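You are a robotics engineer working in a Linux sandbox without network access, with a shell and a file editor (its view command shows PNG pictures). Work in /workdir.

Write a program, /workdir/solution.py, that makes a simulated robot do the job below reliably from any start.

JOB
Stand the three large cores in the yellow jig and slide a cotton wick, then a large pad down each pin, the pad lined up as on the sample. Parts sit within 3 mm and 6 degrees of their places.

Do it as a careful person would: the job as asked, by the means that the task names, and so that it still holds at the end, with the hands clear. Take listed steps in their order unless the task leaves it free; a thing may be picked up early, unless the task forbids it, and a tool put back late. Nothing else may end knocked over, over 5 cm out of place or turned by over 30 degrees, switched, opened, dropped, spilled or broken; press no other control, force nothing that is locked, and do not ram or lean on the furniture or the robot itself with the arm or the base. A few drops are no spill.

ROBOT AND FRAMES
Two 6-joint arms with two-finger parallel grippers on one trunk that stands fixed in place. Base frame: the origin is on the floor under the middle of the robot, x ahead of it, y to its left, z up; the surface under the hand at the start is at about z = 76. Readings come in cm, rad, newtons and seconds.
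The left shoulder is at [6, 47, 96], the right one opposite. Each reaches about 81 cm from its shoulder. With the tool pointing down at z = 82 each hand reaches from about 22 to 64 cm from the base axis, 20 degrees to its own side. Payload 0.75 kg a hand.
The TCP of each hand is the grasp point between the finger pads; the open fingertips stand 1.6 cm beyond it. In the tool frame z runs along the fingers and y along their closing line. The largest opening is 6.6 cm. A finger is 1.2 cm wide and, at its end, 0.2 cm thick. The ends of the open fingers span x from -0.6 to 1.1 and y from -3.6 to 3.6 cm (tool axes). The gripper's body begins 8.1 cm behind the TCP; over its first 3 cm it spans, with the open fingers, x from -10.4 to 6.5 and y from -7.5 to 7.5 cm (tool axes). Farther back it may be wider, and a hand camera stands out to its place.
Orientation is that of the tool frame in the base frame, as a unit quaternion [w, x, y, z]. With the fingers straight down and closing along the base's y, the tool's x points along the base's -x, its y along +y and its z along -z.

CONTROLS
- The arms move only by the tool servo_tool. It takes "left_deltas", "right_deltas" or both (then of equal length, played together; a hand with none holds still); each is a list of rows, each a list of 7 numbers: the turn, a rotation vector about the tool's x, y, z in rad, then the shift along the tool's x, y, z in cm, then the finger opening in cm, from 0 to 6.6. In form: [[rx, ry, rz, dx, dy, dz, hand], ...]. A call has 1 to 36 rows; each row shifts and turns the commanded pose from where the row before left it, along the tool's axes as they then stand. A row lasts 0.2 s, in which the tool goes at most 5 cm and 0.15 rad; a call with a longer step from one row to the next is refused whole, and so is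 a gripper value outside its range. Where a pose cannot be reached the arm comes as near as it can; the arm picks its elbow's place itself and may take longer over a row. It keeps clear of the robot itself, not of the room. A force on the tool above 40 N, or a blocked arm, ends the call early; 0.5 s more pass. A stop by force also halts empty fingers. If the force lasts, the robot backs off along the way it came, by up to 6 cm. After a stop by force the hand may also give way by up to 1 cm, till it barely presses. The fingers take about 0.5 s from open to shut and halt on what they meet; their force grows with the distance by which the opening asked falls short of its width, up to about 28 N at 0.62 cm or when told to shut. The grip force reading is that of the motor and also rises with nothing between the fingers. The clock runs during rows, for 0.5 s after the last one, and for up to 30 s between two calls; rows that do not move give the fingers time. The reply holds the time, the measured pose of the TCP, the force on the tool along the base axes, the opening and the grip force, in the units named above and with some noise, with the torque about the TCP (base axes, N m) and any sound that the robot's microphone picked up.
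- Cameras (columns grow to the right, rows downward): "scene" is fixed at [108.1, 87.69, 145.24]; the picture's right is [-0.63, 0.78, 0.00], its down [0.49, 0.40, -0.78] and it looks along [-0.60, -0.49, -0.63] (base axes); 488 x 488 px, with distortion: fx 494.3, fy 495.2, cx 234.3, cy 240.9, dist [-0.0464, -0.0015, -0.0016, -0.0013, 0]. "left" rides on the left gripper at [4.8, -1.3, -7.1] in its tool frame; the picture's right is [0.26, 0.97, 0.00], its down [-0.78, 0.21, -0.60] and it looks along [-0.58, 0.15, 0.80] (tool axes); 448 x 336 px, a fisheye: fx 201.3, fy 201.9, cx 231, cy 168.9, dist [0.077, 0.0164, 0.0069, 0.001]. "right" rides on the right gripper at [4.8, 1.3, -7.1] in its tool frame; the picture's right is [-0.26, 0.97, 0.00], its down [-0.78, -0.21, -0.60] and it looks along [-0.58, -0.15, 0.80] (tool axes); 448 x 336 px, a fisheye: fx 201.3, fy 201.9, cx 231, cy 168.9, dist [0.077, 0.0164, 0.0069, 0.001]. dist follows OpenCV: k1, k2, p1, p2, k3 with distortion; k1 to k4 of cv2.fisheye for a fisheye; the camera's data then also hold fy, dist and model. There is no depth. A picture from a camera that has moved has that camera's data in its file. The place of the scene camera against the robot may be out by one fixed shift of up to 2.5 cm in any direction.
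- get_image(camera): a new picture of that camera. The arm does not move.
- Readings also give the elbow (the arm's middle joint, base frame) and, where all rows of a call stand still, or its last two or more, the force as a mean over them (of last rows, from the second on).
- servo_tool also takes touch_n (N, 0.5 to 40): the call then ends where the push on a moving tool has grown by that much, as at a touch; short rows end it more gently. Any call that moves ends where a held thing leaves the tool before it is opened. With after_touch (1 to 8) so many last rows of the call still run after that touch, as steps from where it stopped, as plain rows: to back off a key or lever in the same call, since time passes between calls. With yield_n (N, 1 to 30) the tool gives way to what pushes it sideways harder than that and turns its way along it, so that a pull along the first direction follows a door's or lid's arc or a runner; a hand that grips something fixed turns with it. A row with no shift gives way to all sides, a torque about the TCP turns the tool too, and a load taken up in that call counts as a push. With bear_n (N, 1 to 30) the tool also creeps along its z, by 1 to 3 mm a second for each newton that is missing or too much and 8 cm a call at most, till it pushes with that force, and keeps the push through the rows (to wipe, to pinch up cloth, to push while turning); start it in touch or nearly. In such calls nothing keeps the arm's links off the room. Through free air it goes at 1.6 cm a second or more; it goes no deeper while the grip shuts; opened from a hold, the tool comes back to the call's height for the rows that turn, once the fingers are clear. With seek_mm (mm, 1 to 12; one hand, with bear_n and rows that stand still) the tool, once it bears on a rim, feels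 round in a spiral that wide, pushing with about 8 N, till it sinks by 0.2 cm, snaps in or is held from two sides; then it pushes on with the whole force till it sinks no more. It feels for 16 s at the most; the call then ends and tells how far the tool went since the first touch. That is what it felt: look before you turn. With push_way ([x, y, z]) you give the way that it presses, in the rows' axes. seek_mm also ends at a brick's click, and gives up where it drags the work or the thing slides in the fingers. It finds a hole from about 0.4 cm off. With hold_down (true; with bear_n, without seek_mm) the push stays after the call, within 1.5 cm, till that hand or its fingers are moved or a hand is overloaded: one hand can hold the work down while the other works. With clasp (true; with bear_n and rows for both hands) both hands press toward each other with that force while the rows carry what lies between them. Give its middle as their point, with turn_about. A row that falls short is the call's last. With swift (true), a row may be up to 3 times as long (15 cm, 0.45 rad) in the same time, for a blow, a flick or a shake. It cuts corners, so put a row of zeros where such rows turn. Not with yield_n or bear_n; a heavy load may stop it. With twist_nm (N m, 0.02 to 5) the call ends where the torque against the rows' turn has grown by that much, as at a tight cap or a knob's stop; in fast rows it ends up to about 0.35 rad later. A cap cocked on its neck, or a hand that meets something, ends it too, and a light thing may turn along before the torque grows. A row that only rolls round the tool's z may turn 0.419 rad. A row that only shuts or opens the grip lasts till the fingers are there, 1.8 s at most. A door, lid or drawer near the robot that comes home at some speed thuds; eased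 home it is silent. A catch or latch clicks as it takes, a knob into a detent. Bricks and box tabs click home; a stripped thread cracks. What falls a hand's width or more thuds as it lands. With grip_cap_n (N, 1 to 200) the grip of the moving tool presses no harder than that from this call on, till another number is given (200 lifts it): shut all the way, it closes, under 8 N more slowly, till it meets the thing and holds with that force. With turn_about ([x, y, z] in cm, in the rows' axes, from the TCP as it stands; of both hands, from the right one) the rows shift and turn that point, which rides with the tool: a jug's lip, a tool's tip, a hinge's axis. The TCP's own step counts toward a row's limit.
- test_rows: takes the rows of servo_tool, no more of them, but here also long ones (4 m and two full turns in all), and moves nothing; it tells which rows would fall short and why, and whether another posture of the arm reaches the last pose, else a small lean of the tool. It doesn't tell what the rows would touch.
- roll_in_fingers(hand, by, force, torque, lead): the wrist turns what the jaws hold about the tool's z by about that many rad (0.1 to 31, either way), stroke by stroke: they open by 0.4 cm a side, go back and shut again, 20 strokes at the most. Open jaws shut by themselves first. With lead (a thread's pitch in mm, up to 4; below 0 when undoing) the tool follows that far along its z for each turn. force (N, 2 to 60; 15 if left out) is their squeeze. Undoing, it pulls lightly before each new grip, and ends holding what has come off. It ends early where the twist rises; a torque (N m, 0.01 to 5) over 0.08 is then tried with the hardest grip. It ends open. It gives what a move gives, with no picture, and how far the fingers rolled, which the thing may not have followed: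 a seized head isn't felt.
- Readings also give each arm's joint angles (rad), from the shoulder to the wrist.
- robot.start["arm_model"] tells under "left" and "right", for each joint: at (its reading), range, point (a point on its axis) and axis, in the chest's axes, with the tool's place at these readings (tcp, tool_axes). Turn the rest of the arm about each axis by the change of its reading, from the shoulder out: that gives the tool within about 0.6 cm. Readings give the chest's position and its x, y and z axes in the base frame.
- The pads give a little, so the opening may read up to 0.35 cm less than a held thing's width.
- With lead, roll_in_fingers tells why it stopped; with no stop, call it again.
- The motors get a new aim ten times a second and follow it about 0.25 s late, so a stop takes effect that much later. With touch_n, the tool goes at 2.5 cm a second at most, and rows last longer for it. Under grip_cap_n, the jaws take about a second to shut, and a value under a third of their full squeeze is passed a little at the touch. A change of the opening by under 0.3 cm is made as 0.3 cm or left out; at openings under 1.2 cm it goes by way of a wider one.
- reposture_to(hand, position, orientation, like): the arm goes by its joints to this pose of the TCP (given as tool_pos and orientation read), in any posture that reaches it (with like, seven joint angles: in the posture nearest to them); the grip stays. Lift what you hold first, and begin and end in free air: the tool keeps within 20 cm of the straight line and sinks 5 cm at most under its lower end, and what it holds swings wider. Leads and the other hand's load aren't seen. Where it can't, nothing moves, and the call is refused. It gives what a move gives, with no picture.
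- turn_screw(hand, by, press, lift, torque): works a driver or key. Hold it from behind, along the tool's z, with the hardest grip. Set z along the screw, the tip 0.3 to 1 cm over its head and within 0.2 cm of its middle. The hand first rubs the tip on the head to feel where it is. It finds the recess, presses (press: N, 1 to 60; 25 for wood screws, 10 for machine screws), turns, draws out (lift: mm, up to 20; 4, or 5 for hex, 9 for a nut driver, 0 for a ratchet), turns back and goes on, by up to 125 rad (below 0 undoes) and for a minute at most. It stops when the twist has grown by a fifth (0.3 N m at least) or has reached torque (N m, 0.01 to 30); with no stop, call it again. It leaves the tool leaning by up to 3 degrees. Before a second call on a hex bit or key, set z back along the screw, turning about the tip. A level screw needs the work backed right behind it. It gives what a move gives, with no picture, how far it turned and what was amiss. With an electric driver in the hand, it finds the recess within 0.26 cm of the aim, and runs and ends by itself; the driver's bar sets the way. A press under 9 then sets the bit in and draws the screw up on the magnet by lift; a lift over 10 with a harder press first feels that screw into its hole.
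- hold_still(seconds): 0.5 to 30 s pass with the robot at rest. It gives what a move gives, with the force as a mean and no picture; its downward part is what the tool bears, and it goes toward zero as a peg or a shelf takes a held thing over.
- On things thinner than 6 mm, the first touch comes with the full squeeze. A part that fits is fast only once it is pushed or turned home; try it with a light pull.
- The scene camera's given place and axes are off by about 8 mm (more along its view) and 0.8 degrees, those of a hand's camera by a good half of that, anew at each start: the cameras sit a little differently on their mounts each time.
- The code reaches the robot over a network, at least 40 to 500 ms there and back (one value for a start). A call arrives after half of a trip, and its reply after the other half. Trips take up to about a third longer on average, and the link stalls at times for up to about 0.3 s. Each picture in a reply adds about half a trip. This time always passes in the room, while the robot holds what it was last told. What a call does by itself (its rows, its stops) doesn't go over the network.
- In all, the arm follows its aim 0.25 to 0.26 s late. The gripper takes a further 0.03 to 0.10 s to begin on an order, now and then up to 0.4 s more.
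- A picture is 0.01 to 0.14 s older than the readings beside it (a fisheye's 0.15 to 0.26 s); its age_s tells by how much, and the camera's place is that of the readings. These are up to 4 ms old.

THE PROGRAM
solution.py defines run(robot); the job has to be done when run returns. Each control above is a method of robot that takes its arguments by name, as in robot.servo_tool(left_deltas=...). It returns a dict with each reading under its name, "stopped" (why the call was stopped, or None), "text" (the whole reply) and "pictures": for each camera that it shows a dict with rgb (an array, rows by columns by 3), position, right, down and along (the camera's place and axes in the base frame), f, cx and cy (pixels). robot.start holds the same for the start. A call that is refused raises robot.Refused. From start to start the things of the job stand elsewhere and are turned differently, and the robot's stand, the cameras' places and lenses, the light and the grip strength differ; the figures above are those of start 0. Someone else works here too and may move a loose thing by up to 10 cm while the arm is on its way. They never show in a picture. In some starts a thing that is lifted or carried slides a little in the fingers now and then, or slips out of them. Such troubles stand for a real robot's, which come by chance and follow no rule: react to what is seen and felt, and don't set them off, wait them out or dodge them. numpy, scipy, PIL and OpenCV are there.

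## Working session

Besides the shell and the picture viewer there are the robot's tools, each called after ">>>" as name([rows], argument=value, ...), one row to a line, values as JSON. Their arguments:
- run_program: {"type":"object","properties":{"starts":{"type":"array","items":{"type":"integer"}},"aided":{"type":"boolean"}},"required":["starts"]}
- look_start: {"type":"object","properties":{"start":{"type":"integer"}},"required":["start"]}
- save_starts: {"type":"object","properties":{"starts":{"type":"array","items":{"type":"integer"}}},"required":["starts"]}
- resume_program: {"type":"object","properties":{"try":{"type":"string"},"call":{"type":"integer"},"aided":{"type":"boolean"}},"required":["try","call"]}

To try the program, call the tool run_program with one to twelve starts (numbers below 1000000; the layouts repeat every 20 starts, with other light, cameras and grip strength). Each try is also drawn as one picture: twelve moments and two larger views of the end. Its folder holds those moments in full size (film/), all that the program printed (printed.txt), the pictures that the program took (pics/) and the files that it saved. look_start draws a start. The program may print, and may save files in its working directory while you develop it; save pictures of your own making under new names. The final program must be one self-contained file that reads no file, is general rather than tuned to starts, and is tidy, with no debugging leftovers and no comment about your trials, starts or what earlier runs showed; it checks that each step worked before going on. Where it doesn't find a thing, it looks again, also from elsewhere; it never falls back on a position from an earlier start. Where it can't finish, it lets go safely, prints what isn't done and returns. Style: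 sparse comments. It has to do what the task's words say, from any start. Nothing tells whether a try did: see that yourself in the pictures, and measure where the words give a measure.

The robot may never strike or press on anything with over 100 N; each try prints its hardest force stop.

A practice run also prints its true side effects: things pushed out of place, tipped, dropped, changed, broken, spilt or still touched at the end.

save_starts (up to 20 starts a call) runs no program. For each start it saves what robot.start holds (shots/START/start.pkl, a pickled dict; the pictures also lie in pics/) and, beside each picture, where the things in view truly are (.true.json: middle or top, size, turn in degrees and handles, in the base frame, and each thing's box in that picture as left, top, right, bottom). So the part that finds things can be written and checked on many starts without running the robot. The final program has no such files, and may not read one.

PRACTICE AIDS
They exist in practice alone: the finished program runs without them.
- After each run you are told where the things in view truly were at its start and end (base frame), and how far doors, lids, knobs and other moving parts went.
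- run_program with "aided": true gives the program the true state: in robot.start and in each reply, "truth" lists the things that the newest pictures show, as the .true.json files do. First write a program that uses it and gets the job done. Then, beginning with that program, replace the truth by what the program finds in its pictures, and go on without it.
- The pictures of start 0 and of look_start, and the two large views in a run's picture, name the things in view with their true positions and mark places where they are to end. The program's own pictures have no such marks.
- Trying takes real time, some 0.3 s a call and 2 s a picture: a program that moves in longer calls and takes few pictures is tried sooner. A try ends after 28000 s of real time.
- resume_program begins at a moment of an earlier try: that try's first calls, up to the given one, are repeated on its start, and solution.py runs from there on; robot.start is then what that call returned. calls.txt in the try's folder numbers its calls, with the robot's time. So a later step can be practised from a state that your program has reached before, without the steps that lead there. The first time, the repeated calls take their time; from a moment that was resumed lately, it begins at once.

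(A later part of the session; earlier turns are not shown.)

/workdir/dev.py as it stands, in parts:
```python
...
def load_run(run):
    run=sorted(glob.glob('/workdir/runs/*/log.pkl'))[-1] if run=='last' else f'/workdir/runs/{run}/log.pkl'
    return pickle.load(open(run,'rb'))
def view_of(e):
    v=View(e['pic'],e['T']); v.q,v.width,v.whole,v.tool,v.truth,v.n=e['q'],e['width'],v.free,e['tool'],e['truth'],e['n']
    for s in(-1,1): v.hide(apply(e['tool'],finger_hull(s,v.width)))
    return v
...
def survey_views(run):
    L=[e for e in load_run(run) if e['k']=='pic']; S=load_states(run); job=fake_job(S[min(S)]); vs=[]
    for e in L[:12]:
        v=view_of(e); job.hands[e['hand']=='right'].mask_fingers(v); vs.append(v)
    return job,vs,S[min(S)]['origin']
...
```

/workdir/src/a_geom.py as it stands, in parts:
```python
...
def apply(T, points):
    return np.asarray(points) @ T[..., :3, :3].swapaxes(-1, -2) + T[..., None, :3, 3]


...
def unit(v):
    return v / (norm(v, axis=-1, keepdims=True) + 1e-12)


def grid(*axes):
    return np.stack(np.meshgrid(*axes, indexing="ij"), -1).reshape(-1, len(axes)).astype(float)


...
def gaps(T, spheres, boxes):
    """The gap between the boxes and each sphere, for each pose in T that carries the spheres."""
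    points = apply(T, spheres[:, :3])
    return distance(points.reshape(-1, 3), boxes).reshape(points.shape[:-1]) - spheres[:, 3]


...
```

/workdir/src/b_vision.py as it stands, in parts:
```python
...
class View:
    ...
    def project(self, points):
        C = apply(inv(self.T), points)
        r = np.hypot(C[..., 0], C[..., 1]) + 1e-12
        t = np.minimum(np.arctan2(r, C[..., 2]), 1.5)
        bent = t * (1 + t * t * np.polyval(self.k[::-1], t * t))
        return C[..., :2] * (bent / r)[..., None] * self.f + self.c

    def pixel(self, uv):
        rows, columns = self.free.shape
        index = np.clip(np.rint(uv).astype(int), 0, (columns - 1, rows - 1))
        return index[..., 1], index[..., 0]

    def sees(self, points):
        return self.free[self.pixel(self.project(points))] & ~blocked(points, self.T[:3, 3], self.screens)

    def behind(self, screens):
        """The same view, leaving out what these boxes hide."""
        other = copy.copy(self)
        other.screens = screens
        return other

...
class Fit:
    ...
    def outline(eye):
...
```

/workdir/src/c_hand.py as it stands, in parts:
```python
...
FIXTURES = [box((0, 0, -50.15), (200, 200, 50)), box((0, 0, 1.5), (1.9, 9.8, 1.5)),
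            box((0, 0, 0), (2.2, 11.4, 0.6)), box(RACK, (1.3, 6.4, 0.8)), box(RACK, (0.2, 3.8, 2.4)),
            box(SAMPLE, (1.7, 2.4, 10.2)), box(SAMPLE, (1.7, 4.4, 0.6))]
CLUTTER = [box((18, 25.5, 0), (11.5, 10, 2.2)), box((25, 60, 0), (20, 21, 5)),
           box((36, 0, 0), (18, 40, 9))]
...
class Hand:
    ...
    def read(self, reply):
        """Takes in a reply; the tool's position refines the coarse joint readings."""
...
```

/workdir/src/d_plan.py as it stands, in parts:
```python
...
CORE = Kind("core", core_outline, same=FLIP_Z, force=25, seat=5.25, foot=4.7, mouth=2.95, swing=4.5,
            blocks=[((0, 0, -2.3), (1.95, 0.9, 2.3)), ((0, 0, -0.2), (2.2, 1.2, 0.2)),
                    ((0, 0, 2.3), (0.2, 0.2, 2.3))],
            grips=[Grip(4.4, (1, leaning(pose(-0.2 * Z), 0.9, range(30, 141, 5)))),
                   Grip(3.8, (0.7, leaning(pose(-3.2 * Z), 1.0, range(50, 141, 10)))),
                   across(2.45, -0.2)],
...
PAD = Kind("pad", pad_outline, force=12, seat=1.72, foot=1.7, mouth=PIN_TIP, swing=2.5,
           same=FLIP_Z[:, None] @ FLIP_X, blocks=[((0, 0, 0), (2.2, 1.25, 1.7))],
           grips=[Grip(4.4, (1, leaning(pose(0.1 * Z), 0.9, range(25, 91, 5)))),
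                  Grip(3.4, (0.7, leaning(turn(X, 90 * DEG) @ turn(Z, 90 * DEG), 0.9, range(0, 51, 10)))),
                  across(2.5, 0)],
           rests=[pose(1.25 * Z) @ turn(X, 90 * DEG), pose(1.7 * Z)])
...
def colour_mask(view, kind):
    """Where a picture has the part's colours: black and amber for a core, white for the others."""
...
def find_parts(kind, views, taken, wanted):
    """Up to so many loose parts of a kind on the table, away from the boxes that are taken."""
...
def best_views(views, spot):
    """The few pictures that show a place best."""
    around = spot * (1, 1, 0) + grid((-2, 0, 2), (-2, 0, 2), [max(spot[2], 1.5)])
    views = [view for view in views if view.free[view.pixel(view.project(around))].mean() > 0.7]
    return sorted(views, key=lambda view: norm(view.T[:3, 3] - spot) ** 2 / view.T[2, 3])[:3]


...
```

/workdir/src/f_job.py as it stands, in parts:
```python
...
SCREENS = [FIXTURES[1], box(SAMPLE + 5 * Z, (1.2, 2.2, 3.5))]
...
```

```bash
cd /workdir; cat dbg.py dev.py ed.py lines.sh ends.py exp6.py; ls runs | tail -30
```

```text
import pickle, time, traceback
np.set_printoptions(precision=2, suppress=True, linewidth=170, legacy='1.25')
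LOG, NOW, ORIGIN, CALLS, LINES = [], [0], [None], [0], []
_picture, _read = Hand.picture, Hand.read
def log(*a): LINES.append('%.0f ' % NOW[0] + ' '.join(str(x) for x in a))
def note(**k): LOG.append(dict(k='note', t=NOW[0], **k))
def delta(A, B):
    d = unstep(inv(A) @ B); return np.r_[(A[:3, :3] @ d[:3]).round(2), (A[:3, :3] @ d[3:] / DEG).round(1)]
def describe(hold): return '%d%s' % (round(np.degrees(np.arccos(-hold[2, 2]))), 't' if hold[2, 0] > 0 else 'd')
NAMES = {'core': 'large core', 'pad': 'large pad', 'wick': 'cotton wick'}
def against(kind, T, view):
    ts = [t for t in (getattr(view, 'truth', None) or []) if t['name'] == NAMES[kind.name]]
    if not ts or ORIGIN[0] is None: return None
    t = min(ts, key=lambda t: norm(np.array(t['centre']) - ORIGIN[0] - T[:3, 3]))
    return (np.array(t['centre']) - ORIGIN[0] - T[:3, 3]).round(2), t.get('tilt'), round(np.degrees(np.arccos(min(1, abs(T[2, 2]))))), round((t['yaw'] - np.degrees(np.arctan2(T[1, 0], T[0, 0])) + 90) % 180 - 90)
class Spy:
    def __init__(self, robot): self.robot, self.start, self.Refused = robot, robot.start, robot.Refused
    def __getstate__(self): return {}
    def __getattr__(self, name):
        if name.startswith('__'): raise AttributeError(name)
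        def call(**k):
            CALLS[0] += 1; self.last = getattr(self.robot, name)(**k); return self.last
        return call
def picture(self, *a, **k):
    view = _picture(self, *a, **k); r = self.robot.last
    view.truth = r.get('truth'); view.n = sum(e['k'] == 'pic' for e in LOG)
    LOG.append(dict(k='pic', n=view.n, hand=self.name, pic=r['pictures'][self.name], q=view.q, width=view.width, T=view.T, tool=self.tool,
                    x=self.x, base=self.base, mount=self.mount, truth=view.truth, t=NOW[0]))
    return view
def read(self, reply):
    _read(self, reply); NOW[0] = reply['time_s']; self.reply = {k: v for k, v in reply.items() if k != 'pictures'}
    if reply.get('stopped'): log('STOP', reply['stopped'])
    LOG.append(dict(k='read', hand=self.name, q=self.q, reply=self.reply, aim=self.drive.aim if hasattr(self, 'drive') else None))
Hand.picture, Hand.read = picture, read
STATES = {}
def checkpoint(job):
    if globals().get('STOP_AFTER', 99) <= len(STATES) or NOW[0] > 1800 or sum('TROUBLE' in l for l in LINES) > globals().get('MAX_TROUBLES', 8): raise SystemError('enough')
    STATES[CALLS[0]] = dict(hands=[dict({k: v for k, v in h.__dict__.items() if k not in ('robot', 'drive')}, drive=dict(h.drive.__dict__), sightings=list(h.sightings)) for h in job.hands],
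                            parts=[(p.kind.name, p.T, p.placed, next((i for i, s in enumerate(job.stacks) if p in s), None)) for p in job.parts], origin=ORIGIN[0])
    log('CHECKPOINT', CALLS[0], 'cpu %.0f' % time.process_time())
def restore(job, state):
    kinds = {k.name: k for k in (CORE, WICK, PAD)}; job.parts = []; ORIGIN[0] = state['origin']
    for h, s in zip(job.hands, state['hands']):
        s = dict(s); h.drive.__dict__.update(s.pop('drive')); h.__dict__.update(s)
    for name, T, placed, i in state['parts']:
        p = Part(kinds[name], T); p.placed = placed; job.parts.append(p)
        if i is not None: job.stacks[i].append(p); job.stacks[i].sort(key=lambda p: ORDER.index(p.kind))
if 'RESUME' in globals():
    CALLS[0] = RESUME_CALL
    Job.begin = lambda self: restore(self, RESUME)
_run = run
def run(robot):
    w = [t['centre'] for t in robot.start.get('truth') or [] if t['name'] == 'cotton wick']
    if w and 'RESUME' not in globals(): ORIGIN[0] = np.array([w[0][0] + 10.5, next(y for y in (-12, -7, -2, 3, 8) if min(abs(w[0][1] + 4.5 - y - k * 3.6) for k in (-1, 0, 1)) < .12), 76])
    try: _run(Spy(robot))
    except SystemError: print("cut")
    except Exception: print(traceback.format_exc()[-900:])
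    pickle.dump(LOG, open('log.pkl', 'wb')); pickle.dump(STATES, open('states.pkl', 'wb')); open('lines.txt', 'w').write('\n'.join(LINES) + '\n')
import pickle,glob,time,sys,os
for f in sorted(glob.glob('/workdir/src/[a-y]_*.py')): exec(compile(open(f).read(),f,'exec'))
from mont import mont
np.set_printoptions(precision=3,suppress=True,linewidth=170)
def draw(view,items,sc=2,crop=None):
    im=cv2.resize(np.ascontiguousarray(view.rgb[...,::-1]).astype(np.uint8),None,fx=sc,fy=sc,interpolation=cv2.INTER_CUBIC)
    m=cv2.resize(view.free.astype(np.uint8),None,fx=sc,fy=sc,interpolation=cv2.INTER_NEAREST)
    cv2.drawContours(im,cv2.findContours(m,cv2.RETR_LIST,cv2.CHAIN_APPROX_NONE)[0],-1,(120,60,0),1)
    allp=[]
    for outline,T in items:
        E=outline((inv(T)@view.T)[:3,3]); f,n,w=view.snap(E,T,2); uv=view.project(apply(T,E[:,:3])); allp.append(uv)
        for p,ok in zip(uv,(w>0)&(np.abs(((f-uv)*n).sum(1))<.9)):
            if np.abs(p).max()<2000: cv2.circle(im,tuple(int(v) for v in np.round(((p+.5)*sc-.5)*8)),8,(0,0,255) if ok else (255,0,255),-1,cv2.LINE_AA,3)
    if crop:
        c=((allp[0].max(0)+allp[0].min(0))/2*sc).astype(int); im=cv2.getRectSubPix(im,(crop,crop),(float(c[0]),float(c[1])))
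    return im
def truth_pose(t,O):
    x=rot([0,0,t.get('yaw',0)*DEG])[:,0]; z=np.cross(x,Z)*np.sin(t.get('tilt',0)*DEG)+Z*np.cos(t.get('tilt',0)*DEG)
    return pose(np.array(t['centre'])-O,np.stack([x,np.cross(z,x),z],1))
class Fake:
    def get_image(s,camera): return s.e['reply']
def zoom(view,P,half,size=330,gamma=.75):
    a=unit(P-view.T[:3,3]); r=unit(np.cross(a,Z+1e-3)); d=np.cross(a,r); s=np.linspace(-half,half,size)
    uv=view.project(P+s[None,:,None]*r+s[:,None,None]*d).astype(np.float32)
    im=np.clip(cv2.remap(view.rgb,uv[...,0],uv[...,1],cv2.INTER_CUBIC),0,255)[...,::-1]
    im=np.ascontiguousarray((255*(im/255)**gamma).astype(np.uint8))
    def to(Q):
        v=Q-view.T[:3,3]; v=v/(v@a)[...,None]*norm(P-view.T[:3,3]); return (np.stack([v@r,v@d],-1)+half)/(2*half)*(size-1)
    return im,to
def zdraw(view,outline,T,half,size=330):
    im,to=zoom(view,T[:3,3],half,size); E=outline((inv(T)@view.T)[:3,3]); f,n,w=view.snap(E,T,2); P=apply(T,E[:,:3]); uv=view.project(P)
    for p,ok,s in zip(to(P),(w>0)&(np.abs(((f-uv)*n).sum(1))<.9),view.sees(P)):
        cv2.circle(im,tuple(int(v) for v in np.round(p*8)),10,(255,100,0) if not s else (0,0,255) if ok else (255,0,255),-1,cv2.LINE_AA,3)
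    return im
def load_vs():
    out=[]
    for run,p,T,free,th in pickle.load(open('/workdir/vs.pkl','rb')):
        v=View(p,T); v.free=free; v.run=run; v.th=th; out.append(v)
    return out
def load_run(run):
    run=sorted(glob.glob('/workdir/runs/*/log.pkl'))[-1] if run=='last' else f'/workdir/runs/{run}/log.pkl'
    return pickle.load(open(run,'rb'))
def view_of(e):
    v=View(e['pic'],e['T']); v.q,v.width,v.whole,v.tool,v.truth,v.n=e['q'],e['width'],v.free,e['tool'],e['truth'],e['n']
    for s in(-1,1): v.hide(apply(e['tool'],finger_hull(s,v.width)))
    return v
def fit_dims(groups,outline,keys,rounds=3):
    Ts=[T for vs,T in groups]
    for it in range(rounds):
        H=np.diag([1/.3**2 if k[-1]!='n' else 1/.5**2 for k in keys]); g=np.zeros(len(keys)); sup=[]
        for i,(vs,T0) in enumerate(groups):
            f=Fit([(v,outline) for v in vs],T0,spread([.2]*3,[.04]*3),(4,3,2,2),start=Ts[i]); T=Ts[i]=f.T; sup.append(f.support); R=[]
            for v in vs:
                eye=(inv(T)@v.T)[:3,3]; E=outline(eye); fd,n,w=v.snap(E,T,2); w=w*v.sees(apply(T,E[:,:3]))
                res=lambda E,d:((v.project(apply(T@step(d),E[:,:3]))-fd)*n).sum(-1)
                r,J=linearise(lambda d:res(E,d),np.zeros(6)); D=[]
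                for k in keys:
                    DIM[k]+=1e-5; E2=outline(eye); DIM[k]-=1e-5
                    D.append(np.clip((res(E2,np.zeros(6))-r)/1e-5,-60,60) if len(E2)==len(E) else 0*r)
                R.append(np.column_stack([J,*D,r])*(w/np.sqrt(1+(r/.5)**2))[:,None])
            R=np.vstack(R); M=R.T@R; M[:6,:6]+=inv(spread([.06]*3,[.02]*3)); pr=inv(spread([.06]*3,[.02]*3))@unstep(inv(T0)@T); M[:6,-1]+=pr; M[-1,:6]+=pr
            S=M[6:,6:]-M[6:,:6]@inv(M[:6,:6])@M[:6,6:]; H+=S[:-1,:-1]; g+=S[:-1,-1]
        d=-np.linalg.solve(H,g)
        for k,x in zip(keys,d): DIM[k]+=x
        print({k:round(float(DIM[k]),3) for k in keys},np.round(sup,2))
    print('off',np.array([unstep(inv(T0)@T) for (vs,T0),T in zip(groups,Ts)]).round(2))
    return Ts
def fake_bench(s):
    class R: start=pickle.load(open(f'/workdir/shots/{s}/start.pkl','rb'))
    jig,cs,ps=pickle.load(open('/workdir/layouts.pkl','rb'))[s]; b=Bench(R)
    for h in b.hands: h.base=pose((-jig[0],-jig[1],-76))
    b.parts=[Part(K,pose((x-jig[0],y-jig[1],0))@turn(Z,yaw*DEG)@K.rests[0]) for K,L in((CORE,cs),(PAD,ps)) for x,y,yaw in L]
    b.parts+=[Part(WICK,pose(RACK+(0,k*3.6,1.8))) for k in(-1,0,1)]
    return b
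def describe(hold):
    return '%d%s'%(round(np.degrees(np.arccos(abs(hold[2,2]))) if 0 else np.degrees(np.arccos(-hold[2,2]))),'t' if hold[2,0]>0 else 'd')
def load_states(run):
    run=sorted(glob.glob('/workdir/runs/*/states.pkl'))[-1] if run=='last' else f'/workdir/runs/{run}/states.pkl'
    return pickle.load(open(run,'rb'))
def fake_job(state):
    class R: start=pickle.load(open('/workdir/shots/0/start.pkl','rb'))
    job=Job(R); kinds={k.name:k for k in(CORE,WICK,PAD)}
    for h,s in zip(job.hands,state['hands']):
        s=dict(s); h.drive.__dict__.update(s.pop('drive')); h.__dict__.update(s)
    for name,T,placed,i in state['parts']:
        p=Part(kinds[name],T); p.placed=placed; job.parts.append(p)
        if i is not None: job.stacks[i].append(p); job.stacks[i].sort(key=lambda p: ORDER.index(p.kind))
    return job
def survey_views(run):
    L=[e for e in load_run(run) if e['k']=='pic']; S=load_states(run); job=fake_job(S[min(S)]); vs=[]
    for e in L[:12]:
        v=view_of(e); job.hands[e['hand']=='right'].mask_fingers(v); vs.append(v)
    return job,vs,S[min(S)]['origin']
def note(**k): pass
def checkpoint(j): pass
def delta(A,B):
    d=unstep(inv(A)@B); return np.r_[(A[:3,:3]@d[:3]).round(2),(A[:3,:3]@d[3:]/DEG).round(1)]
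def against(*a): return None
def sub(f,a,b):
    f='/workdir/src/'+f+'.py'*(not f.endswith('.py')); s=open(f).read(); assert s.count(a)==1,(f,a,s.count(a)); open(f,'w').write(s.replace(a,b))
def cut(f,a,b,new):
    f='/workdir/src/'+f+'.py'*(not f.endswith('.py')); s=open(f).read(); i=s.index(a); j=s.index(b,i) if b else len(s); open(f,'w').write(s[:i]+new+s[j:])
#!/bin/bash
d=$(ls -d /workdir/runs/${1:-*}* | tail -1)
sed 's/array//g; s/  */ /g; s/\[ /[/g; s/ \]/]/g; s/[(),]//g; s/\([^0-9]\)0\./\1./g; s/\. / /g' $d/lines.txt | cut -c1-170
exec(open('dev.py').read())
for d in sorted(glob.glob('/workdir/runs/%s*'%sys.argv[1])):
    run=os.path.basename(d); L=load_run(run); S=load_states(run); O=S[min(S)]['origin']; seen={}
    for e in L:
        for t in (e.get('truth') if e['k']=='pic' else e['reply'].get('truth') if e['k']=='read' else None) or []:
            p=np.array(t['centre'])-O
            if abs(p[0])<.7 and abs(p[1])<7.5 and t['name'] in('large core','cotton wick','large pad') and p[2]<7.6: seen[t['name'],round(p[1]/6.6)]=(p,t)
    print(run, ' | '.join('%s %d: %.1f %.1f z%.1f y%d t%s'%(n.split()[1],k,p[0],p[1]-6.6*k,p[2],t['yaw']%180,t.get('tilt')) for (n,k),(p,t) in sorted(seen.items()) if 'wick' not in n))

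def clasp(self, hand, part, grip):
    if part.kind is not PAD: return _clasp(self, hand, part, grip)
    T = inv(hand.tool) @ part.T
    if not TESTED:
        TESTED.append(1)
        for k in (dict(opening=grip.width - 0.4), dict(opening=grip.width - 0.8), dict(opening=grip.opening), dict(opening=0, grip_cap_n=2), dict(opening=0, grip_cap_n=2), dict(opening=0, grip_cap_n=4), dict(opening=0, grip_cap_n=4), dict(opening=grip.opening, grip_cap_n=12)):
            hand.grip(**k); v = hand.picture()
            log('  test', k, v.n, hand.width, hand.reply[hand.name + '_finger_force'], against(PAD, part.T, v))
    hand.grip(grip.width - 0.5, grip_cap_n=12)
    log('  grip', hand.width, hand.reply[hand.name + '_finger_force'], hand.force)
    self.held, self.in_hand, self.glimpses = part, pose(-T[1, 3] * Y) @ T, []
    self.gripped = self.in_hand, free_in(PINCH, self.in_hand, 0.05, 0.03, 0.05, 0.015, 0.025, 0.015) + ROLL
TESTED, _clasp, Job.clasp = [], Job.clasp, clasp
def slide_home(self, hand, goal):
    if self.held.kind is not PAD: return _slide(self, hand, goal)
    for h in (3.3, 2.4, 1.2, -0.15):
        if h < self.height_over(hand, goal) - 0.2:
            hand.glide(self.tool_for(goal, h), 0.35, learn=False); self.track(hand)
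            log('  down', h, delta(goal, hand.tool @ self.in_hand), hand.force)
_slide, Job.slide_home = Job.slide_home, slide_home
def work(self):
    self.begin(); self.hunt(RACK)
    for count in (1, 2):
        for stage, kind in enumerate(ORDER):
            while sum(len(stack) > stage for stack in self.stacks) < count:
                checkpoint(self)
                try: self.move_one(kind)
                except Trouble as trouble:
                    log('TROUBLE', trouble); self.recover()
Job.work = work
MAX_TROUBLES = 1
003_start3
004_start3
004_start6
005_start3
006_start3
007_start3
008_start3
009_start3
010_start8
011_start8
012_start8
013_start8
014_start8
015_start10
015_start15
015_start3
016_start10
016_start15
017_start0
017_start1
017_start2
017_start4
017_start5
017_start6
018_start11
018_start13
018_start15
018_start17
018_start7
018_start9
```

```bash
cd /workdir; export OMP_NUM_THREADS=1; ./lines.sh 018_start13 | grep -v settle | awk '$1>170 && $1<300' | cut -c1-150 | head -70; ls runs/018_start15 runs/018_start15/pics | head -40
```

```text
173 track 21 sup .94 n 54 4.34 22.9
173 in hand [.43 -.01 .62] [- -.01 -.02  .2 -.3] [-.07 .12 -.18] 0 0 1
173 station sup .96 n 178 [.04 -.11 -.01 .1 .2 -.1]
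178 track 22 sup .94 n 53 4.34 22.7
178 in hand [.43 -.01 .62] [- -.01 -.02 .2 .1 -.4] [-.05 .16 -.14] 1 1 1
178 over [-.02 -.02 .4 .3 .3 .5]
181 dipped [-.04 .02 -1.18 .1 .1 .1] [-.8 3.6 -2.]
183 down -.15 [-.01 .01 .13 -.1 - .2] [-1.9 4.3 .9] 4.34 23.0
187 locate core [23] sup .99 n 69 moved [.01 -.05 .15 .2 .1 .4] true [-.01 .05 -.2] 0 0 0
187 misfit [.05 .15 .2 .35]
187 CHECKPOINT 57 cpu 107
187 MOVE core right [2.2 -9.] 4.4 30d [-7 -12.] 
202 locate core [24] sup .28 n 81 moved [-1.72 .7 -.02 .7 -1.8 -3.3] true [-.52 8.28 .51] 0 3 -54
202 TROUBLE a core is not where it was
216 locate pad [27 25] sup .91 n 126 moved [-.01 -.06 -.02 .2 -.5 -.1] true [.06 -.01 -.02] 90 90 0
216 spot [19.25 -19.75] .58
216 spot [16 13.75] .57
216 spot [-.25 11.5] .54
216 spot [22.25 13.5] .54
216 spot [1.5 22.75] .54
216 spot [-10 24.75] .53
216 spot [.25 14.75] .53
216 spot [8.25 13.5] .51
216 spot [9.5 -2.] .5
216 spot [12.25 13.75] .49
216 spot [22.25 -.25] .47
216 spot [8.75 6.25] .47
216 spot [12.75 6.75] .46
216 spot [13.25 -1.75] .46
216 spot [19 -23.] .45
216 spot [19 13.] .42
216 core [.71 [.3 9.4] [-.28 -9.37 3.95] 0 85 -66]
216 CHECKPOINT 68 cpu 149
216 MOVE core left [.3 9.4] 3.8 70t [-7 12.] 
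255 locate core [29] sup .39 n 54 moved [-.28 1.28 .06 1.1 -1.2 18.5] true [  -10.65 3.89] 0 86 -84
255 TROUBLE a core is not where it was
268 locate core [31 33 30] sup .93 n 267 moved [.02 -.2 .05 - .2 .2] true [-.03 .18 -.16] 85 85 0
268 locate pad [30 32] sup .91 n 120 moved [-.05 -.16 .08 -.5 .3 .8] true [.12 .15 -.09] 90 89 0
268 spot [-10.5 26.5] .68
268 core [.96 [-9.1 29.5] [-.14 .2  -.03] 85 84 1]
268 CHECKPOINT 79 cpu 157
268 MOVE core left [-9.1 29.5] 4.4 50d 6.6 
277 locate core [34] sup .99 n 107 moved [-.13 .09 .06 -.9 1.3 1.1] true [-.01 .11 -.09] 85 86 0
280 locate core [34 35] sup .97 n 214 moved [-.1 .08 .08 -1 1 1.] true [-.04 .11 -.11] 85 86 0
284 locate core [34 35 36] sup .96 n 319 moved [ .02  -.3 -.1 .] true [-.04 .1  -.11] 85 86 0
286 grip 4.34 22.4 [.8 -.1 .3]
289 track 37 sup .94 n 90 4.34 23.4
289 in hand [.37 -.01 .74] [.13 -.01 -.03 1.7 .2 2.9] [-.05 .05 -.07] 86 86 -1
289 vantage -3.0 3.0 .74
298 track 38 sup .52 n 90 4.3 21.2
298 slid sup .91 n 92 [.01 .01 .24 6.4 .2 4.3]
298 in hand [.38  .98] [.01 .01 .24 6.4 .2 4.3] [-.03 -.01 -.01] 1 1 0
298 vantage .0 3.0 .54
runs/018_start15:
calls.txt
film
film.png
lines.txt
log.pkl
pics
printed.txt
solution.py
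states.pkl

runs/018_start15/pics:
000_left.json
000_left.png
000_right.json
000_right.png
000_scene.json
000_scene.png
004_left.json
004_left.png
006_left.json
006_left.png
009_left.json
009_left.png
012_left.json
012_left.png
015_left.json
015_left.png
017_left.json
017_left.png
021_right.json
021_right.png
024_right.json
024_right.png
026_right.json
026_right.png
029_right.json
029_right.png
```

```bash
cd /workdir; export OMP_NUM_THREADS=1; cat mont.py; cat > t6.py <<'E'
exec(open('dev.py').read())
L=[e for e in load_run('018_start13') if e['k']=='pic']
ims=[]
for n in (25,26,27,28):
    v=view_of(L[n]); ims.append(v.rgb[...,::-1].astype(np.uint8)); ims.append(np.dstack([colour_mask(v,CORE)*255,colour_mask(v,PAD)*255,v.free*80]).astype(np.uint8))
L=[e for e in load_run('018_start15') if e['k']=='pic']
for n in (6,7,8,9):
    v=view_of(L[n]); ims.append(v.rgb[...,::-1].astype(np.uint8))
im=np.vstack([np.hstack(ims[i:i+4]) for i in (0,4,8)]); cv2.imwrite('o.png',im)
E
python3 t6.py
```

```text
import cv2, numpy as np, sys
def mont(ims, cols, out, scale=1):
    ims=[cv2.resize(i,None,fx=scale,fy=scale,interpolation=cv2.INTER_CUBIC) if scale!=1 else i for i in ims]
    h=max(i.shape[0] for i in ims); w=max(i.shape[1] for i in ims)
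    rows=(len(ims)+cols-1)//cols
    M=np.zeros((rows*h,cols*w,3),np.uint8)
    for k,i in enumerate(ims):
        M[k//cols*h:k//cols*h+i.shape[0],k%cols*w:k%cols*w+i.shape[1]]=i
    cv2.imwrite(out,M)
if __name__=='__main__':
    out=sys.argv[1]; cols=int(sys.argv[2]); sc=float(sys.argv[3])
    mont([cv2.imread(f) for f in sys.argv[4:]],cols,out,sc)
```

View /workdir/o.png

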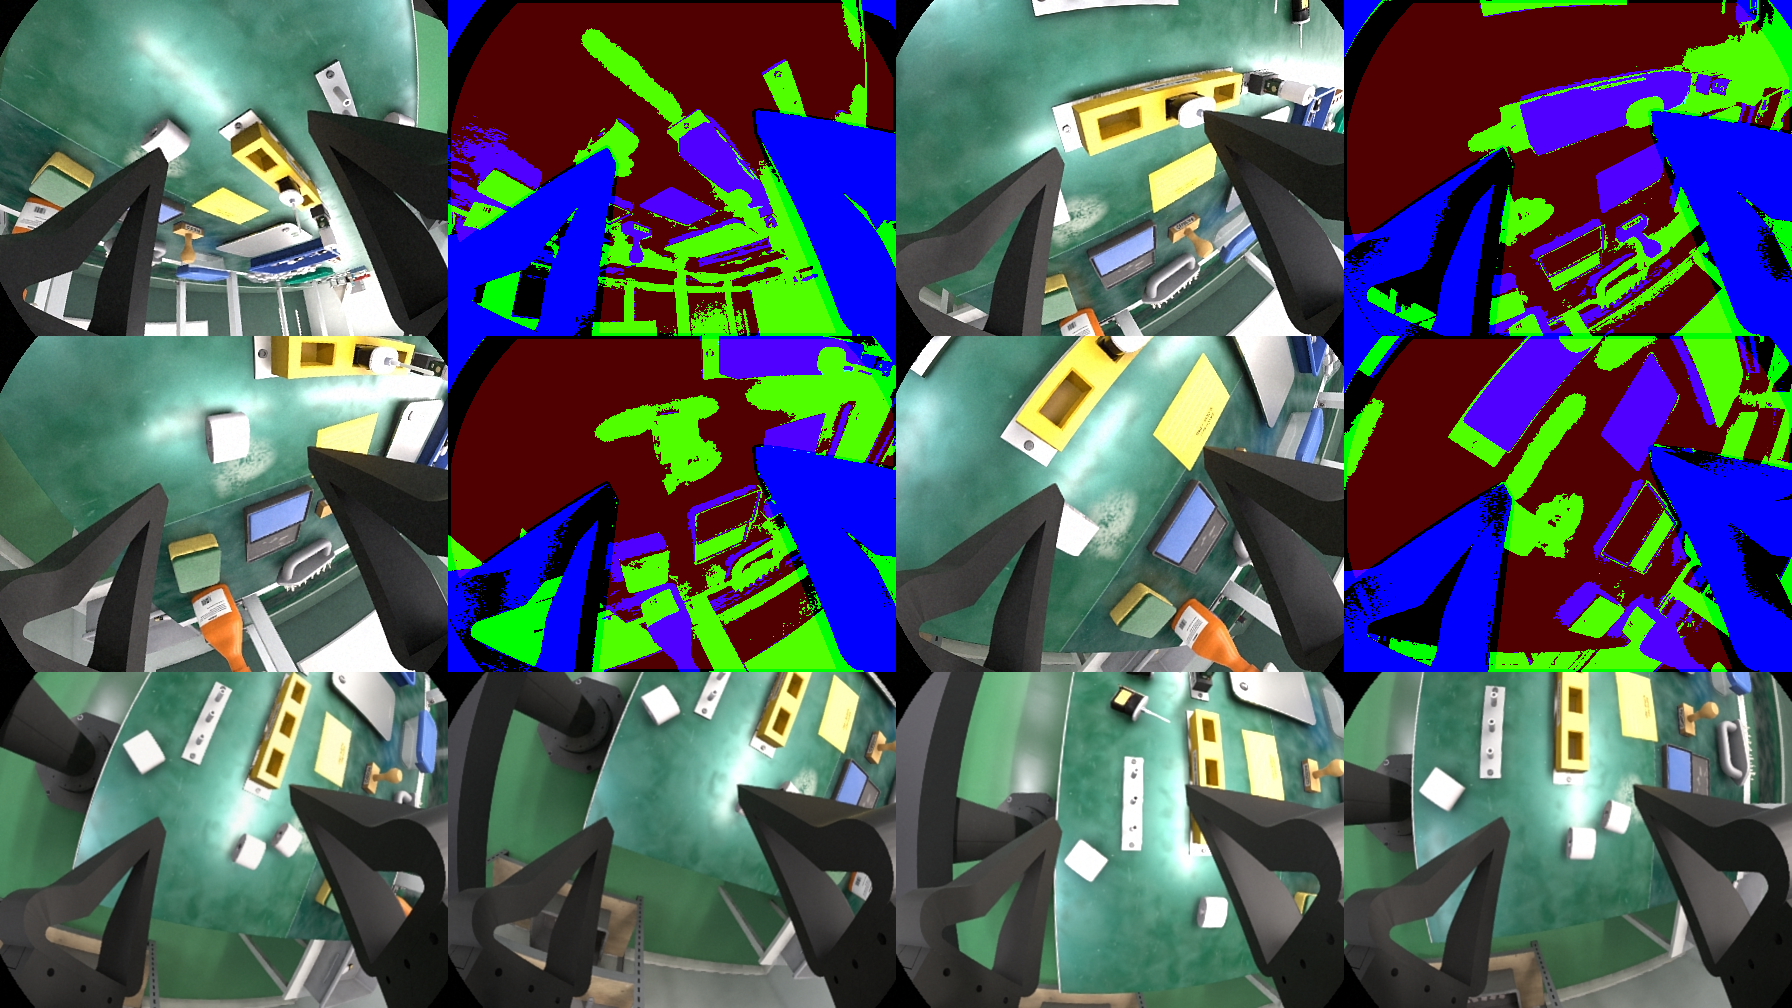

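```bash
cd /workdir; export OMP_NUM_THREADS=1; cat > t7.py <<'E'
exec(open('dev.py').read())
NAMES = {'core': 'large core', 'pad': 'large pad', 'wick': 'cotton wick'}
out=[]
for run in sys.argv[1:]:
    try: job,vs,O=survey_views(run)
    except Exception as e: print(run,e); continue
    truth={}
    for v in vs:
        for t in v.truth or []: truth[t['name'],tuple(np.round(t['centre'],0))]=np.array(t['centre'])-O
    vs=[v.behind(SCREENS) for v in vs]
    for kind in (CORE,PAD):
        for m,T in find_parts(kind,vs,FIXTURES[1:],8):
            near=best_views(vs,T[:3,3]); d=min([norm(p-T[:3,3]) for (n,_),p in truth.items() if n==NAMES[kind.name]]+[99])
            heart=(0,0,-2.6)+grid((-1.1,0,1.1),[0],(-1.1,0,1.1)) if kind is CORE else grid((-1.3,0,1.3),[0],(-1,0,1))
            f=[]
            for v in near:
                P=apply(T,heart); E=kind.outline((inv(T)@v.T)[:3,3]); e=(v.T-T)[:3,3]
                f.append('%2.0fcm s%.1f v%.1f c%.1f'%(norm(e),unit(e)[2],v.sees(apply(T,E[:,:3])).mean(),colour_mask(v,kind)[v.pixel(v.project(P))].mean()))
            print(run[4:],kind.name,'TRUE ' if d<1 else 'FALSE','%.2f'%m,T[:2,3].round(0),'gap %.1f'%gaps(T,kind.spheres,FIXTURES[1:]).min(),'cl %.1f'%gaps(T,kind.spheres,CLUTTER).min(),' | '.join(f),flush=True)
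E
(python3 t7.py 017_start0 017_start1 017_start2 017_start4 017_start5 017_start6 > o1.txt 2>&1 &  python3 t7.py 018_start7 018_start9 018_start11 018_start13 018_start17 016_start10 > o2.txt 2>&1; wait); cat o1.txt o2.txt | sort -k3,3 -k2,2 -k4,4 | awk '$3=="FALSE" || $4<0.9'; cat o1.txt o2.txt | grep -c TRUE
```

```text
start11 core TRUE  0.83 [-14.  13.] gap 7.1 cl 16.1 26cm s1.0 v1.0 c1.0 | 23cm s0.9 v0.7 c1.0 | 28cm s1.0 v1.0 c1.0
start10 core TRUE  0.85 [-2. 30.] gap 4.7 cl 4.4 28cm s1.0 v1.0 c1.0 | 55cm s0.5 v1.0 c0.6 | 40cm s0.3 v1.0 c0.8
start0 core TRUE  0.89 [-12.  26.] gap 6.2 cl 13.6 28cm s1.0 v0.7 c0.9 | 33cm s0.8 v1.0 c1.0
start11 core TRUE  0.89 [-10.  22.] gap 4.4 cl 12.1 27cm s1.0 v0.9 c1.0 | 27cm s0.9 v1.0 c1.0 | 36cm s0.6 v1.0 c0.9
start4 core TRUE  0.89 [-13.  24.] gap 7.6 cl 15.2 33cm s0.8 v0.9 c0.7 | 37cm s0.7 v1.0 c0.8 | 48cm s0.5 v1.0 c0.8
start7 core TRUE  0.89 [-12.  26.] gap 8.2 cl 14.2 31cm s0.9 v0.9 c0.9 | 37cm s0.6 v0.7 c1.0 | 35cm s0.5 v0.8 c0.9
start4 pad TRUE  0.77 [  7. -17.] gap 5.1 cl 8.6 30cm s0.9 v1.0 c1.0 | 32cm s0.9 v1.0 c1.0 | 34cm s0.8 v1.0 c1.0
start4 pad TRUE  0.81 [ -3. -13.] gap -0.5 cl 18.6 27cm s1.0 v0.8 c1.0 | 29cm s1.0 v1.0 c1.0 | 29cm s0.9 v1.0 c1.0
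start13 pad TRUE  0.84 [-16.   2.] gap 1.6 cl 23.6 36cm s0.7 v0.9 c1.0 | 39cm s0.7 v1.0 c1.0
start2 pad TRUE  0.84 [-12.   4.] gap 0.3 cl 19.1 16cm s0.9 v0.9 c1.0 | 17cm s0.9 v1.0 c1.0 | 21cm s1.0 v1.0 c1.0
start0 pad TRUE  0.87 [-19.   9.] gap 6.9 cl 24.0 22cm s0.9 v1.0 c1.0 | 25cm s1.0 v0.8 c1.0 | 26cm s1.0 v0.7 c1.0
start17 pad TRUE  0.89 [-15. -17.] gap 4.4 cl 30.7 25cm s1.0 v1.0 c1.0 | 24cm s0.8 v1.0 c1.0 | 30cm s0.9 v1.0 c1.0
start5 pad TRUE  0.89 [-16. -16.] gap 3.7 cl 31.7 25cm s1.0 v1.0 c1.0 | 24cm s0.9 v1.0 c1.0 | 30cm s0.9 v1.0 c1.0
69
```

```bash
cd /workdir; export OMP_NUM_THREADS=1; ./lines.sh 018_start13 | grep -v settle | awk '$1<150' | cut -c1-170 | head -70; grep start13 o2.txt
```

```text
68 spot [-16.75 19.75] .75
68 spot [-16.5 9.75] .73
68 spot [19.25 -22.] .62
68 spot [-10.75 28.25] .58
68 spot [17 37.5] .49
68 spot [20 -19.] .47
68 spot [-19.75 -32.75] .41
68 spot [9 8.25] .41
68 spot [9.5 -.5] .4
68 spot [22.25 37.25] .38
68 spot [13.25 7.75] .35
68 spot [14 -.5] .34
68 spot [9.25 5.] .27
68 spot [16 -8.25] .26
68 spot [16 -11.5] .25
68 spot [13.75 3.75] .25
68 core [.97 [-14  19.4] [-.01 -.02 -.11] 85 85 0 .96 [-13.9 10.2] [-.02 -.04 -.02] 85 85 0]
68 spot [-10.25 -24.] .69
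68 spot [-16.5 2.25] .65
68 spot [-10.25 .75] .55
68 spot [5.75 -15.25] .52
68 spot [-12.75 -31.] .49
68 spot [-10.5 -9.25] .47
68 spot [-12.5 33.] .45
68 spot [8 30.75] .42
68 spot [8 16.75] .39
68 spot [10.25 -11.5] .38
68 spot [1.75 42.] .37
68 spot [ 14.75] .35
68 spot [22.25 3.75] .34
68 spot [11.25 16.75] .33
68 spot [14.5 16.75] .32
68 spot [11 -14.5] .32
68 pad [.92 [-10.7 -23.6] [.03 -.03 -.03] 90 90 0 .92 [6.7 -14.9] [.05 -.07 -.04] 90 90 0 .84 [-16  2.4] [  .03 -.21] 90 90 0]
119 locate core [14 15 12] sup .92 n 262 moved [.02 - -.02 -.2 .1 -.] true [-.04 -.03 -.] 85 86 0
119 locate pad [12 14] sup .97 n 155 moved [.08 -.22 -.07 -.9 .3 .5] true [-.04 .19 .05] 90 89 0
119 locate pad [14 12] sup .97 n 137 moved [-.06 .03 -.19 .5 1.3 -.6] true [.07 -.01 -.02] 90 88 1
119 spot [5.75 16.75] .52
119 spot [2.5 -10.5] .52
119 spot [7.75 8.75] .51
119 spot [15.25 -3.25] .5
119 spot [8.25 -.25] .5
119 spot [12 9.] .49
119 spot [15 -6.75] .45
119 spot [12.75 .25] .38
119 spot [2.5 -5.75] .37
119 spot [17.75 -16.25] .37
119 spot [-10.75 -32.5] .36
119 spot [-20.5 -8.75] .35
119 spot [15.25 -10.] .35
119 spot [-3.5 -33.] .32
119 spot [2.25 8.5] .32
119 spot [2.5 -2.5] .3
119 core [.76 [2.2 -9.] [-16.15 19.18 -3.41] 85 2 -48]
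119 CHECKPOINT 36 cpu 101
119 MOVE core left [-13.9 10.2] 4.4 45t .0 
start13 core TRUE  0.97 [-14.  19.] gap 8.2 cl 15.9 25cm s1.0 v1.0 c0.9 | 29cm s0.9 v1.0 c1.0 | 27cm s0.8 v0.9 c1.0
start13 core TRUE  0.96 [-14.  10.] gap 6.4 cl 16.5 23cm s0.9 v1.0 c1.0 | 26cm s1.0 v0.9 c1.0 | 21cm s0.7 v0.7 c0.8
start13 pad TRUE  0.92 [-11. -24.] gap 10.3 cl 26.0 27cm s1.0 v0.9 c1.0 | 47cm s0.5 v1.0 c1.0
start13 pad TRUE  0.92 [  7. -15.] gap 3.0 cl 8.9 26cm s1.0 v1.0 c1.0 | 30cm s0.9 v1.0 c1.0 | 27cm s0.8 v1.0 c1.0
start13 pad TRUE  0.84 [-16.   2.] gap 1.6 cl 23.6 36cm s0.7 v0.9 c1.0 | 39cm s0.7 v1.0 c1.0
```

```bash
cd /workdir; export OMP_NUM_THREADS=1; ./lines.sh 018_start11 | grep -v -E 'settle|spot|vantage' | grep -n TROUBLE; ./lines.sh 018_start11 | grep -v -E 'settle|spot|vantage' | grep -B22 -A8 -m2 'TROUBLE a pad' | cut -c1-160 | head -70
```

```text
192:524 TROUBLE a pad is not where it was
257:678 TROUBLE a pad does not sit right yet
280:721 TROUBLE a pad does not sit right yet
303:770 TROUBLE a pad does not sit right yet
332:815 TROUBLE a pad does not sit right yet
356:869 TROUBLE a pad does not sit right yet
382:924 TROUBLE a pad does not sit right yet
405:974 TROUBLE a pad does not sit right yet
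429:1022 TROUBLE a pad does not sit right yet
478 in hand [.31 .01 .71] [-.11 .01 -.12 - .8 .4] [-.05 .07 -.2] 90 87 0
485 track 72 sup .79 n 39 3.42 2.8
485 in hand [.29 .01 .73] [-.13 .01 -.1 1 .9 1.3] [.04 -.09 .04] 177 0 -1
488 track 73 sup .72 n 39 3.42 3.2
488 slid sup .74 n 39 [-.04 - .07 -.7 1.7 -1.]
488 in hand [.28 .01 .74] [-.14 .01 -.09 .5 1 .8] [.07 -.11 .08] 177 0 -2
488 locate core [72 73] sup .98 n 108 moved [-.03 .09 -.03 -.1 .3 -.] true [.03 -.09 -.02] 0 0 0
495 track 74 sup .79 n 39 3.42 3.1
495 in hand [.25 .01 .77] [-.16 .01 -.06 -.4 1.2 .] [.02 -.07 .08] 177 1 -2
495 over [.09 .06 .3 -.4 .5 1.1]
498 track 75 sup .79 n 39 3.42 2.7
498 in hand [.25 .01 .75] [-.17 .01 -.07 -.7 .7 -.2] [.06 -.04 .13] 177 0 -3
498 dipped [-.03 -.16 -1.35 -.1 -.3 .1] [-.2 -1.9 -1.2]
503 eased 4.01 .1
512 locate pad [77] sup .85 n 84 moved [-.02 .1 .05 .1 1.4 6.8] true [.02 -.1  -.02] 180 1 -1
512 misfit [.11 .05 1.36 6.81]
512 CHECKPOINT 237 cpu 122
512 MOVE pad right [- -6.5] 2.5 40d -6.6 ADJUST
521 locate pad [78] sup .78 n 68 moved [.19 -.43 .07 .6 .5 -2.] true [-.17 .32 -.09] 180 2 1
521 locate pad [78] sup .00 n 0 moved [   -  -.] true [-.04 .05 -.11] 90 89 0
521 locate pad [78] sup .84 n 64 moved [.09 .16 .04 - -.1 -.9] true [-.02 -.2  -.19] 90 90 1
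524 locate pad [78 79] sup .56 n 137 moved [.12 -.48 .06 -.2 .1 -2.5] true [-.1  .38 -.07] 180 1 2
524 TROUBLE a pad is not where it was
541 locate pad [82] sup .87 n 75 moved [.03 .06 -.01 -1 .8 .2] true [.04 -.09 -.14] 90 89 0
541 pad [.77 [1.4 22.9] [-1.37 -29.45 5.76] 180 90 22]
541 CHECKPOINT 250 cpu 137
541 MOVE pad right [-5.2 -20.8] 4.4 110t -6.6 
558 locate pad [84] sup .98 n 58 moved [-.04 -.03 .04 -.1 -.2 .1] true [  .09 -.16] 90 89 0
561 locate pad [84 85] sup .91 n 116 moved [-.03 -.03 .04 -.3 .1 .1] true [-.01 .09 -.15] 90 89 0
565 locate pad [84 85 86] sup .74 n 174 moved [.02 .01 -.02 -.2 .1 .1] true [-.03 .08 -.14] 90 89 0
568 grip 3.42 3.0 [-1.5 -3.3 -.2]
--
640 grip 2.13 2.0 [.8 -.1 -.2]
647 turned [.08 .04 3.48 .3  -.4] [2.6 2.8 -1.5] 2.13 1.4
650 down 2.4 [.01 .12 2.64 .4 .2 -.2] [3.1 2.8 -.6] 2.13 1.7
652 down 1.2 [.17 .23 1.86 .8 -.3 -.3] [4.4 3.5 1.8] 2.15 1.8
655 down 1.2 [.14 .2 1.8 .5 .1 -.4] [-1.7 -.7 .9] 2.12 1.2
658 down 1.2 [.06 .11 1.7 .5 -.1 -.] [-4.8 -2.2 1.1] 2.12 1.3
661 down -.15 [.3 .29 1.25 1.4 -.5 -.5] [1 -.9 7.3] 2.21 3.9
665 down -.15 [.26 .27 1.2 1.2 -.3 -.8] [-6.1 -5.5 6.] 2.21 3.1
669 down -.15 [.28 .33 1.18 1.2 -.4 -.5] [-8.8 -6.2 6.8] 2.22 3.8
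678 locate pad [98] sup .63 n 81 moved [.21 -.14 -.1 -.5 -.3 -3.8] true [-.11 .24 .13] 180 1 11
678 locate pad [98] sup .54 n 74 moved [-.16 -.16 -.19 -.2  -5.] true [.26 .26 .22] 180 0 -18
678 locate pad [98] sup .53 n 75 moved [.41 -.15 -.17 -.3 -.5 12.7] true [-.31 .25 .2] 180 1 24
678 locate pad [98] sup .52 n 75 moved [.02 .06 -.07 .3 -1.1 -18.5] true [.08 .04 .1] 180 1 -34
678 locate pad [98] sup .33 n 83 moved [-.08 -.03 -.11 .1 -1.6 12.5] true [.18 .13 .14] 180 2 55
678 locate pad [98] sup .35 n 72 moved [-.26 -.18 -.46 .3 -1.7 -1.7] true [.36 .28 .49] 180 2 -81
678 locate pad [98] sup .75 n 84 moved [.18 .04 .39 -.1 1 -7.8] true [-.08 -.04 .14] 180 1 -1
678 locate pad [98] sup .33 n 86 moved [-.03 .05 .11 -.8 .6 1.6] true [.13 -.05 .42] 180 1 -41
678 locate pad [98] sup .64 n 86 moved [.29 -.08 .49 -.9 -.9 16.5] true [-.19 .08 .04] 180 1 4
678 locate pad [98] sup .35 n 85 moved [-.05 .06 .12 .1 -1.7 -23.6] true [.15 -.06 .41] 180 2 -45
678 locate pad [98] sup .60 n 86 moved [.28 .02 .39 -1.5 -1.6 42.9] true [-.18 -.02 .14] 180 2 8
678 locate pad [98] sup .18 n 85 moved [.16 .1 .3 -.9 1.2 -.4] true [-.06 -.1  .23] 180 1 81
678 misfit [.18 3.29 .98 7.8]
678 TROUBLE a pad does not sit right yet
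678 CHECKPOINT 314 cpu 151
678 MOVE pad right [.2 -6.6] 2.5 50d -6.6 ADJUST
686 locate pad [99] sup .83 n 64 moved [.06 .03 .05 1.9 -.5 -.4] true [-.14 -.07 .1] 180 2 -1
688 locate pad [99 100] sup .83 n 128 moved [.02 -.03 .09 1.8 -.7 -.8] true [-.1  -.01 .05] 180 2 0
691 locate pad [99 100 101] sup .73 n 192 moved [- -.03 .01 -.1 -.2 -.1] true [-.09 .01 .05] 180 2 0
693 STOP stopped in row 3 right hand: the held thing left the tool; the commanded pose is now the measured one
693 grip 2.12 1.6 [.5 .4 .2]
695 turned [-.01 -.01 3.63 -.1 .1 -.3] [-2.7 -.9 -.8] 2.12 1.3
```

```bash
cd /workdir; export OMP_NUM_THREADS=1; ./lines.sh 018_start9 | grep -v -E 'settle|spot' | grep -B24 -A8 -m1 'TROUBLE.*wick' | cut -c1-160 | head -70; for r in 017_start0 017_start1 017_start2 017_start4 017_start5 017_start6 018_start7 018_start9 018_start11 018_start13 018_start17; do ./lines.sh $r | grep -E ' grip \.' | awk '{printf "%s/%s ", $3, $4}'; echo; done
```

```text
362 locate wick [50 51 52] sup .85 n 150 moved [-.01 .02 .03 -.3 .2 -.1] true [-.07 -.04 -.1] 0 1 -90
365 grip .5 11.0 [-1.9 5.7 11.2]
368 track 53 sup .25 n 15 .5 11.3
368 slid sup .45 n 16 [.24 .03 -.23 -.5 3.4 .2]
368 in hand [.41  1.34] [-   -  .] [-.28 .04 -.4] 17 1 -81
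368 vantage .0 3.0 1.36
372 track 54 sup .15 n 13 .5 11.4
372 slid sup .47 n 30 [1.02 .01 .28 - 4.4 -.]
372 in hand [.41  1.34] [-   -  .] [-.29 -.1  -.4] 18 0 -82
372 vantage .0 3.0 1.36
376 track 55 sup .10 n 15 .5 11.2
376 slid sup .40 n 16 [.26 .03 -.27 -.5 3.6 .2]
376 in hand [.41  1.34] [-   -  .] [-.26 -.01 -.33] 17 0 -83
376 locate core [54 55] sup .88 n 138 moved [.14 -.04 .1 -.3 .9 -.4] true [-.14 -.06 -.15] 0 1 0
381 track 56 sup .15 n 13 .5 10.9
381 slid sup .38 n 24 [.61  .31 -.1 1.6 .1]
381 in hand [.41  1.34] [-   -  .] [-.27 -.05 -.37] 17 1 -83
381 over [- -.02 .42 -.1 .2 -.1]
384 dipped [.06 -.24 -.39 -.5  .3] [-4.9 5.3 3.9]
387 vantage .0 3.0 1.36
389 track 57 sup .30 n 14 .48 9.8
389 slid sup .42 n 33 [1.06 - .52 -.2 .1 .1]
389 in hand [.41  1.34] [-   -  .] [-.12 -.27 -.54] 18 0 83
389 vantage .0 3.0 1.36
393 TROUBLE the wick has left the fingers
416 locate pad [60] sup .95 n 38 moved [-.1 -.09 .04 -.4 -.1 -.2] true [.1  .09 -.17] 90 90 0
416 locate pad [61 62 60] sup .89 n 184 moved [.03 -.02 .03 1.3 -.2 -.1] true [.05 .03 -.09] 90 88 1
416 locate pad [59] sup .97 n 71 moved [.01 -.09  -.4 .5 -2.1] true [.02 .04 -.14] 90 90 1
416 locate wick [61] sup .24 n 50 moved [-.13 -.03 .05 -.1 .6 .] true [.14 3.63 -.05] 0 1 -90
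416 wick []
453 locate pad [63 64 65] sup .91 n 192 moved [.06 .16 -.02 1.3 .4 -.6] true [.04 -.06 -.15] 90 89 0
453 locate pad [66 65] sup .92 n 128 moved [-.01 .01 .04 -.2 -1.8 -.] true [.06 .02 -.13] 90 90 1
453 locate pad [64 63 65] sup .85 n 192 moved [-.04 .13 .01 -1.3 .5 2.3] true [.06 -.08 -.15] 90 89 -2
.73/8.2 .73/15.0 .7/14.7 
.7/21.1 .7/21.3 .7/21.1 
.72/9.0 .72/8.8 .72/9.0 
.7/19.0 .67/19.6 .7/21.5 
.73/8.6 .69/13.5 .68/19.1 
.7/20.9 .74/10.0 .68/21.9 
.74/10.6 .72/11.0 .74/9.0 
.5/11.0 .72/20.6 .72/17.2 
.73/11.5 .7/12.4 .73/11.5 
.72/14.7 .67/19.3 .67/23.8 
.69/24.2 .72/16.6 .69/13.0 
```

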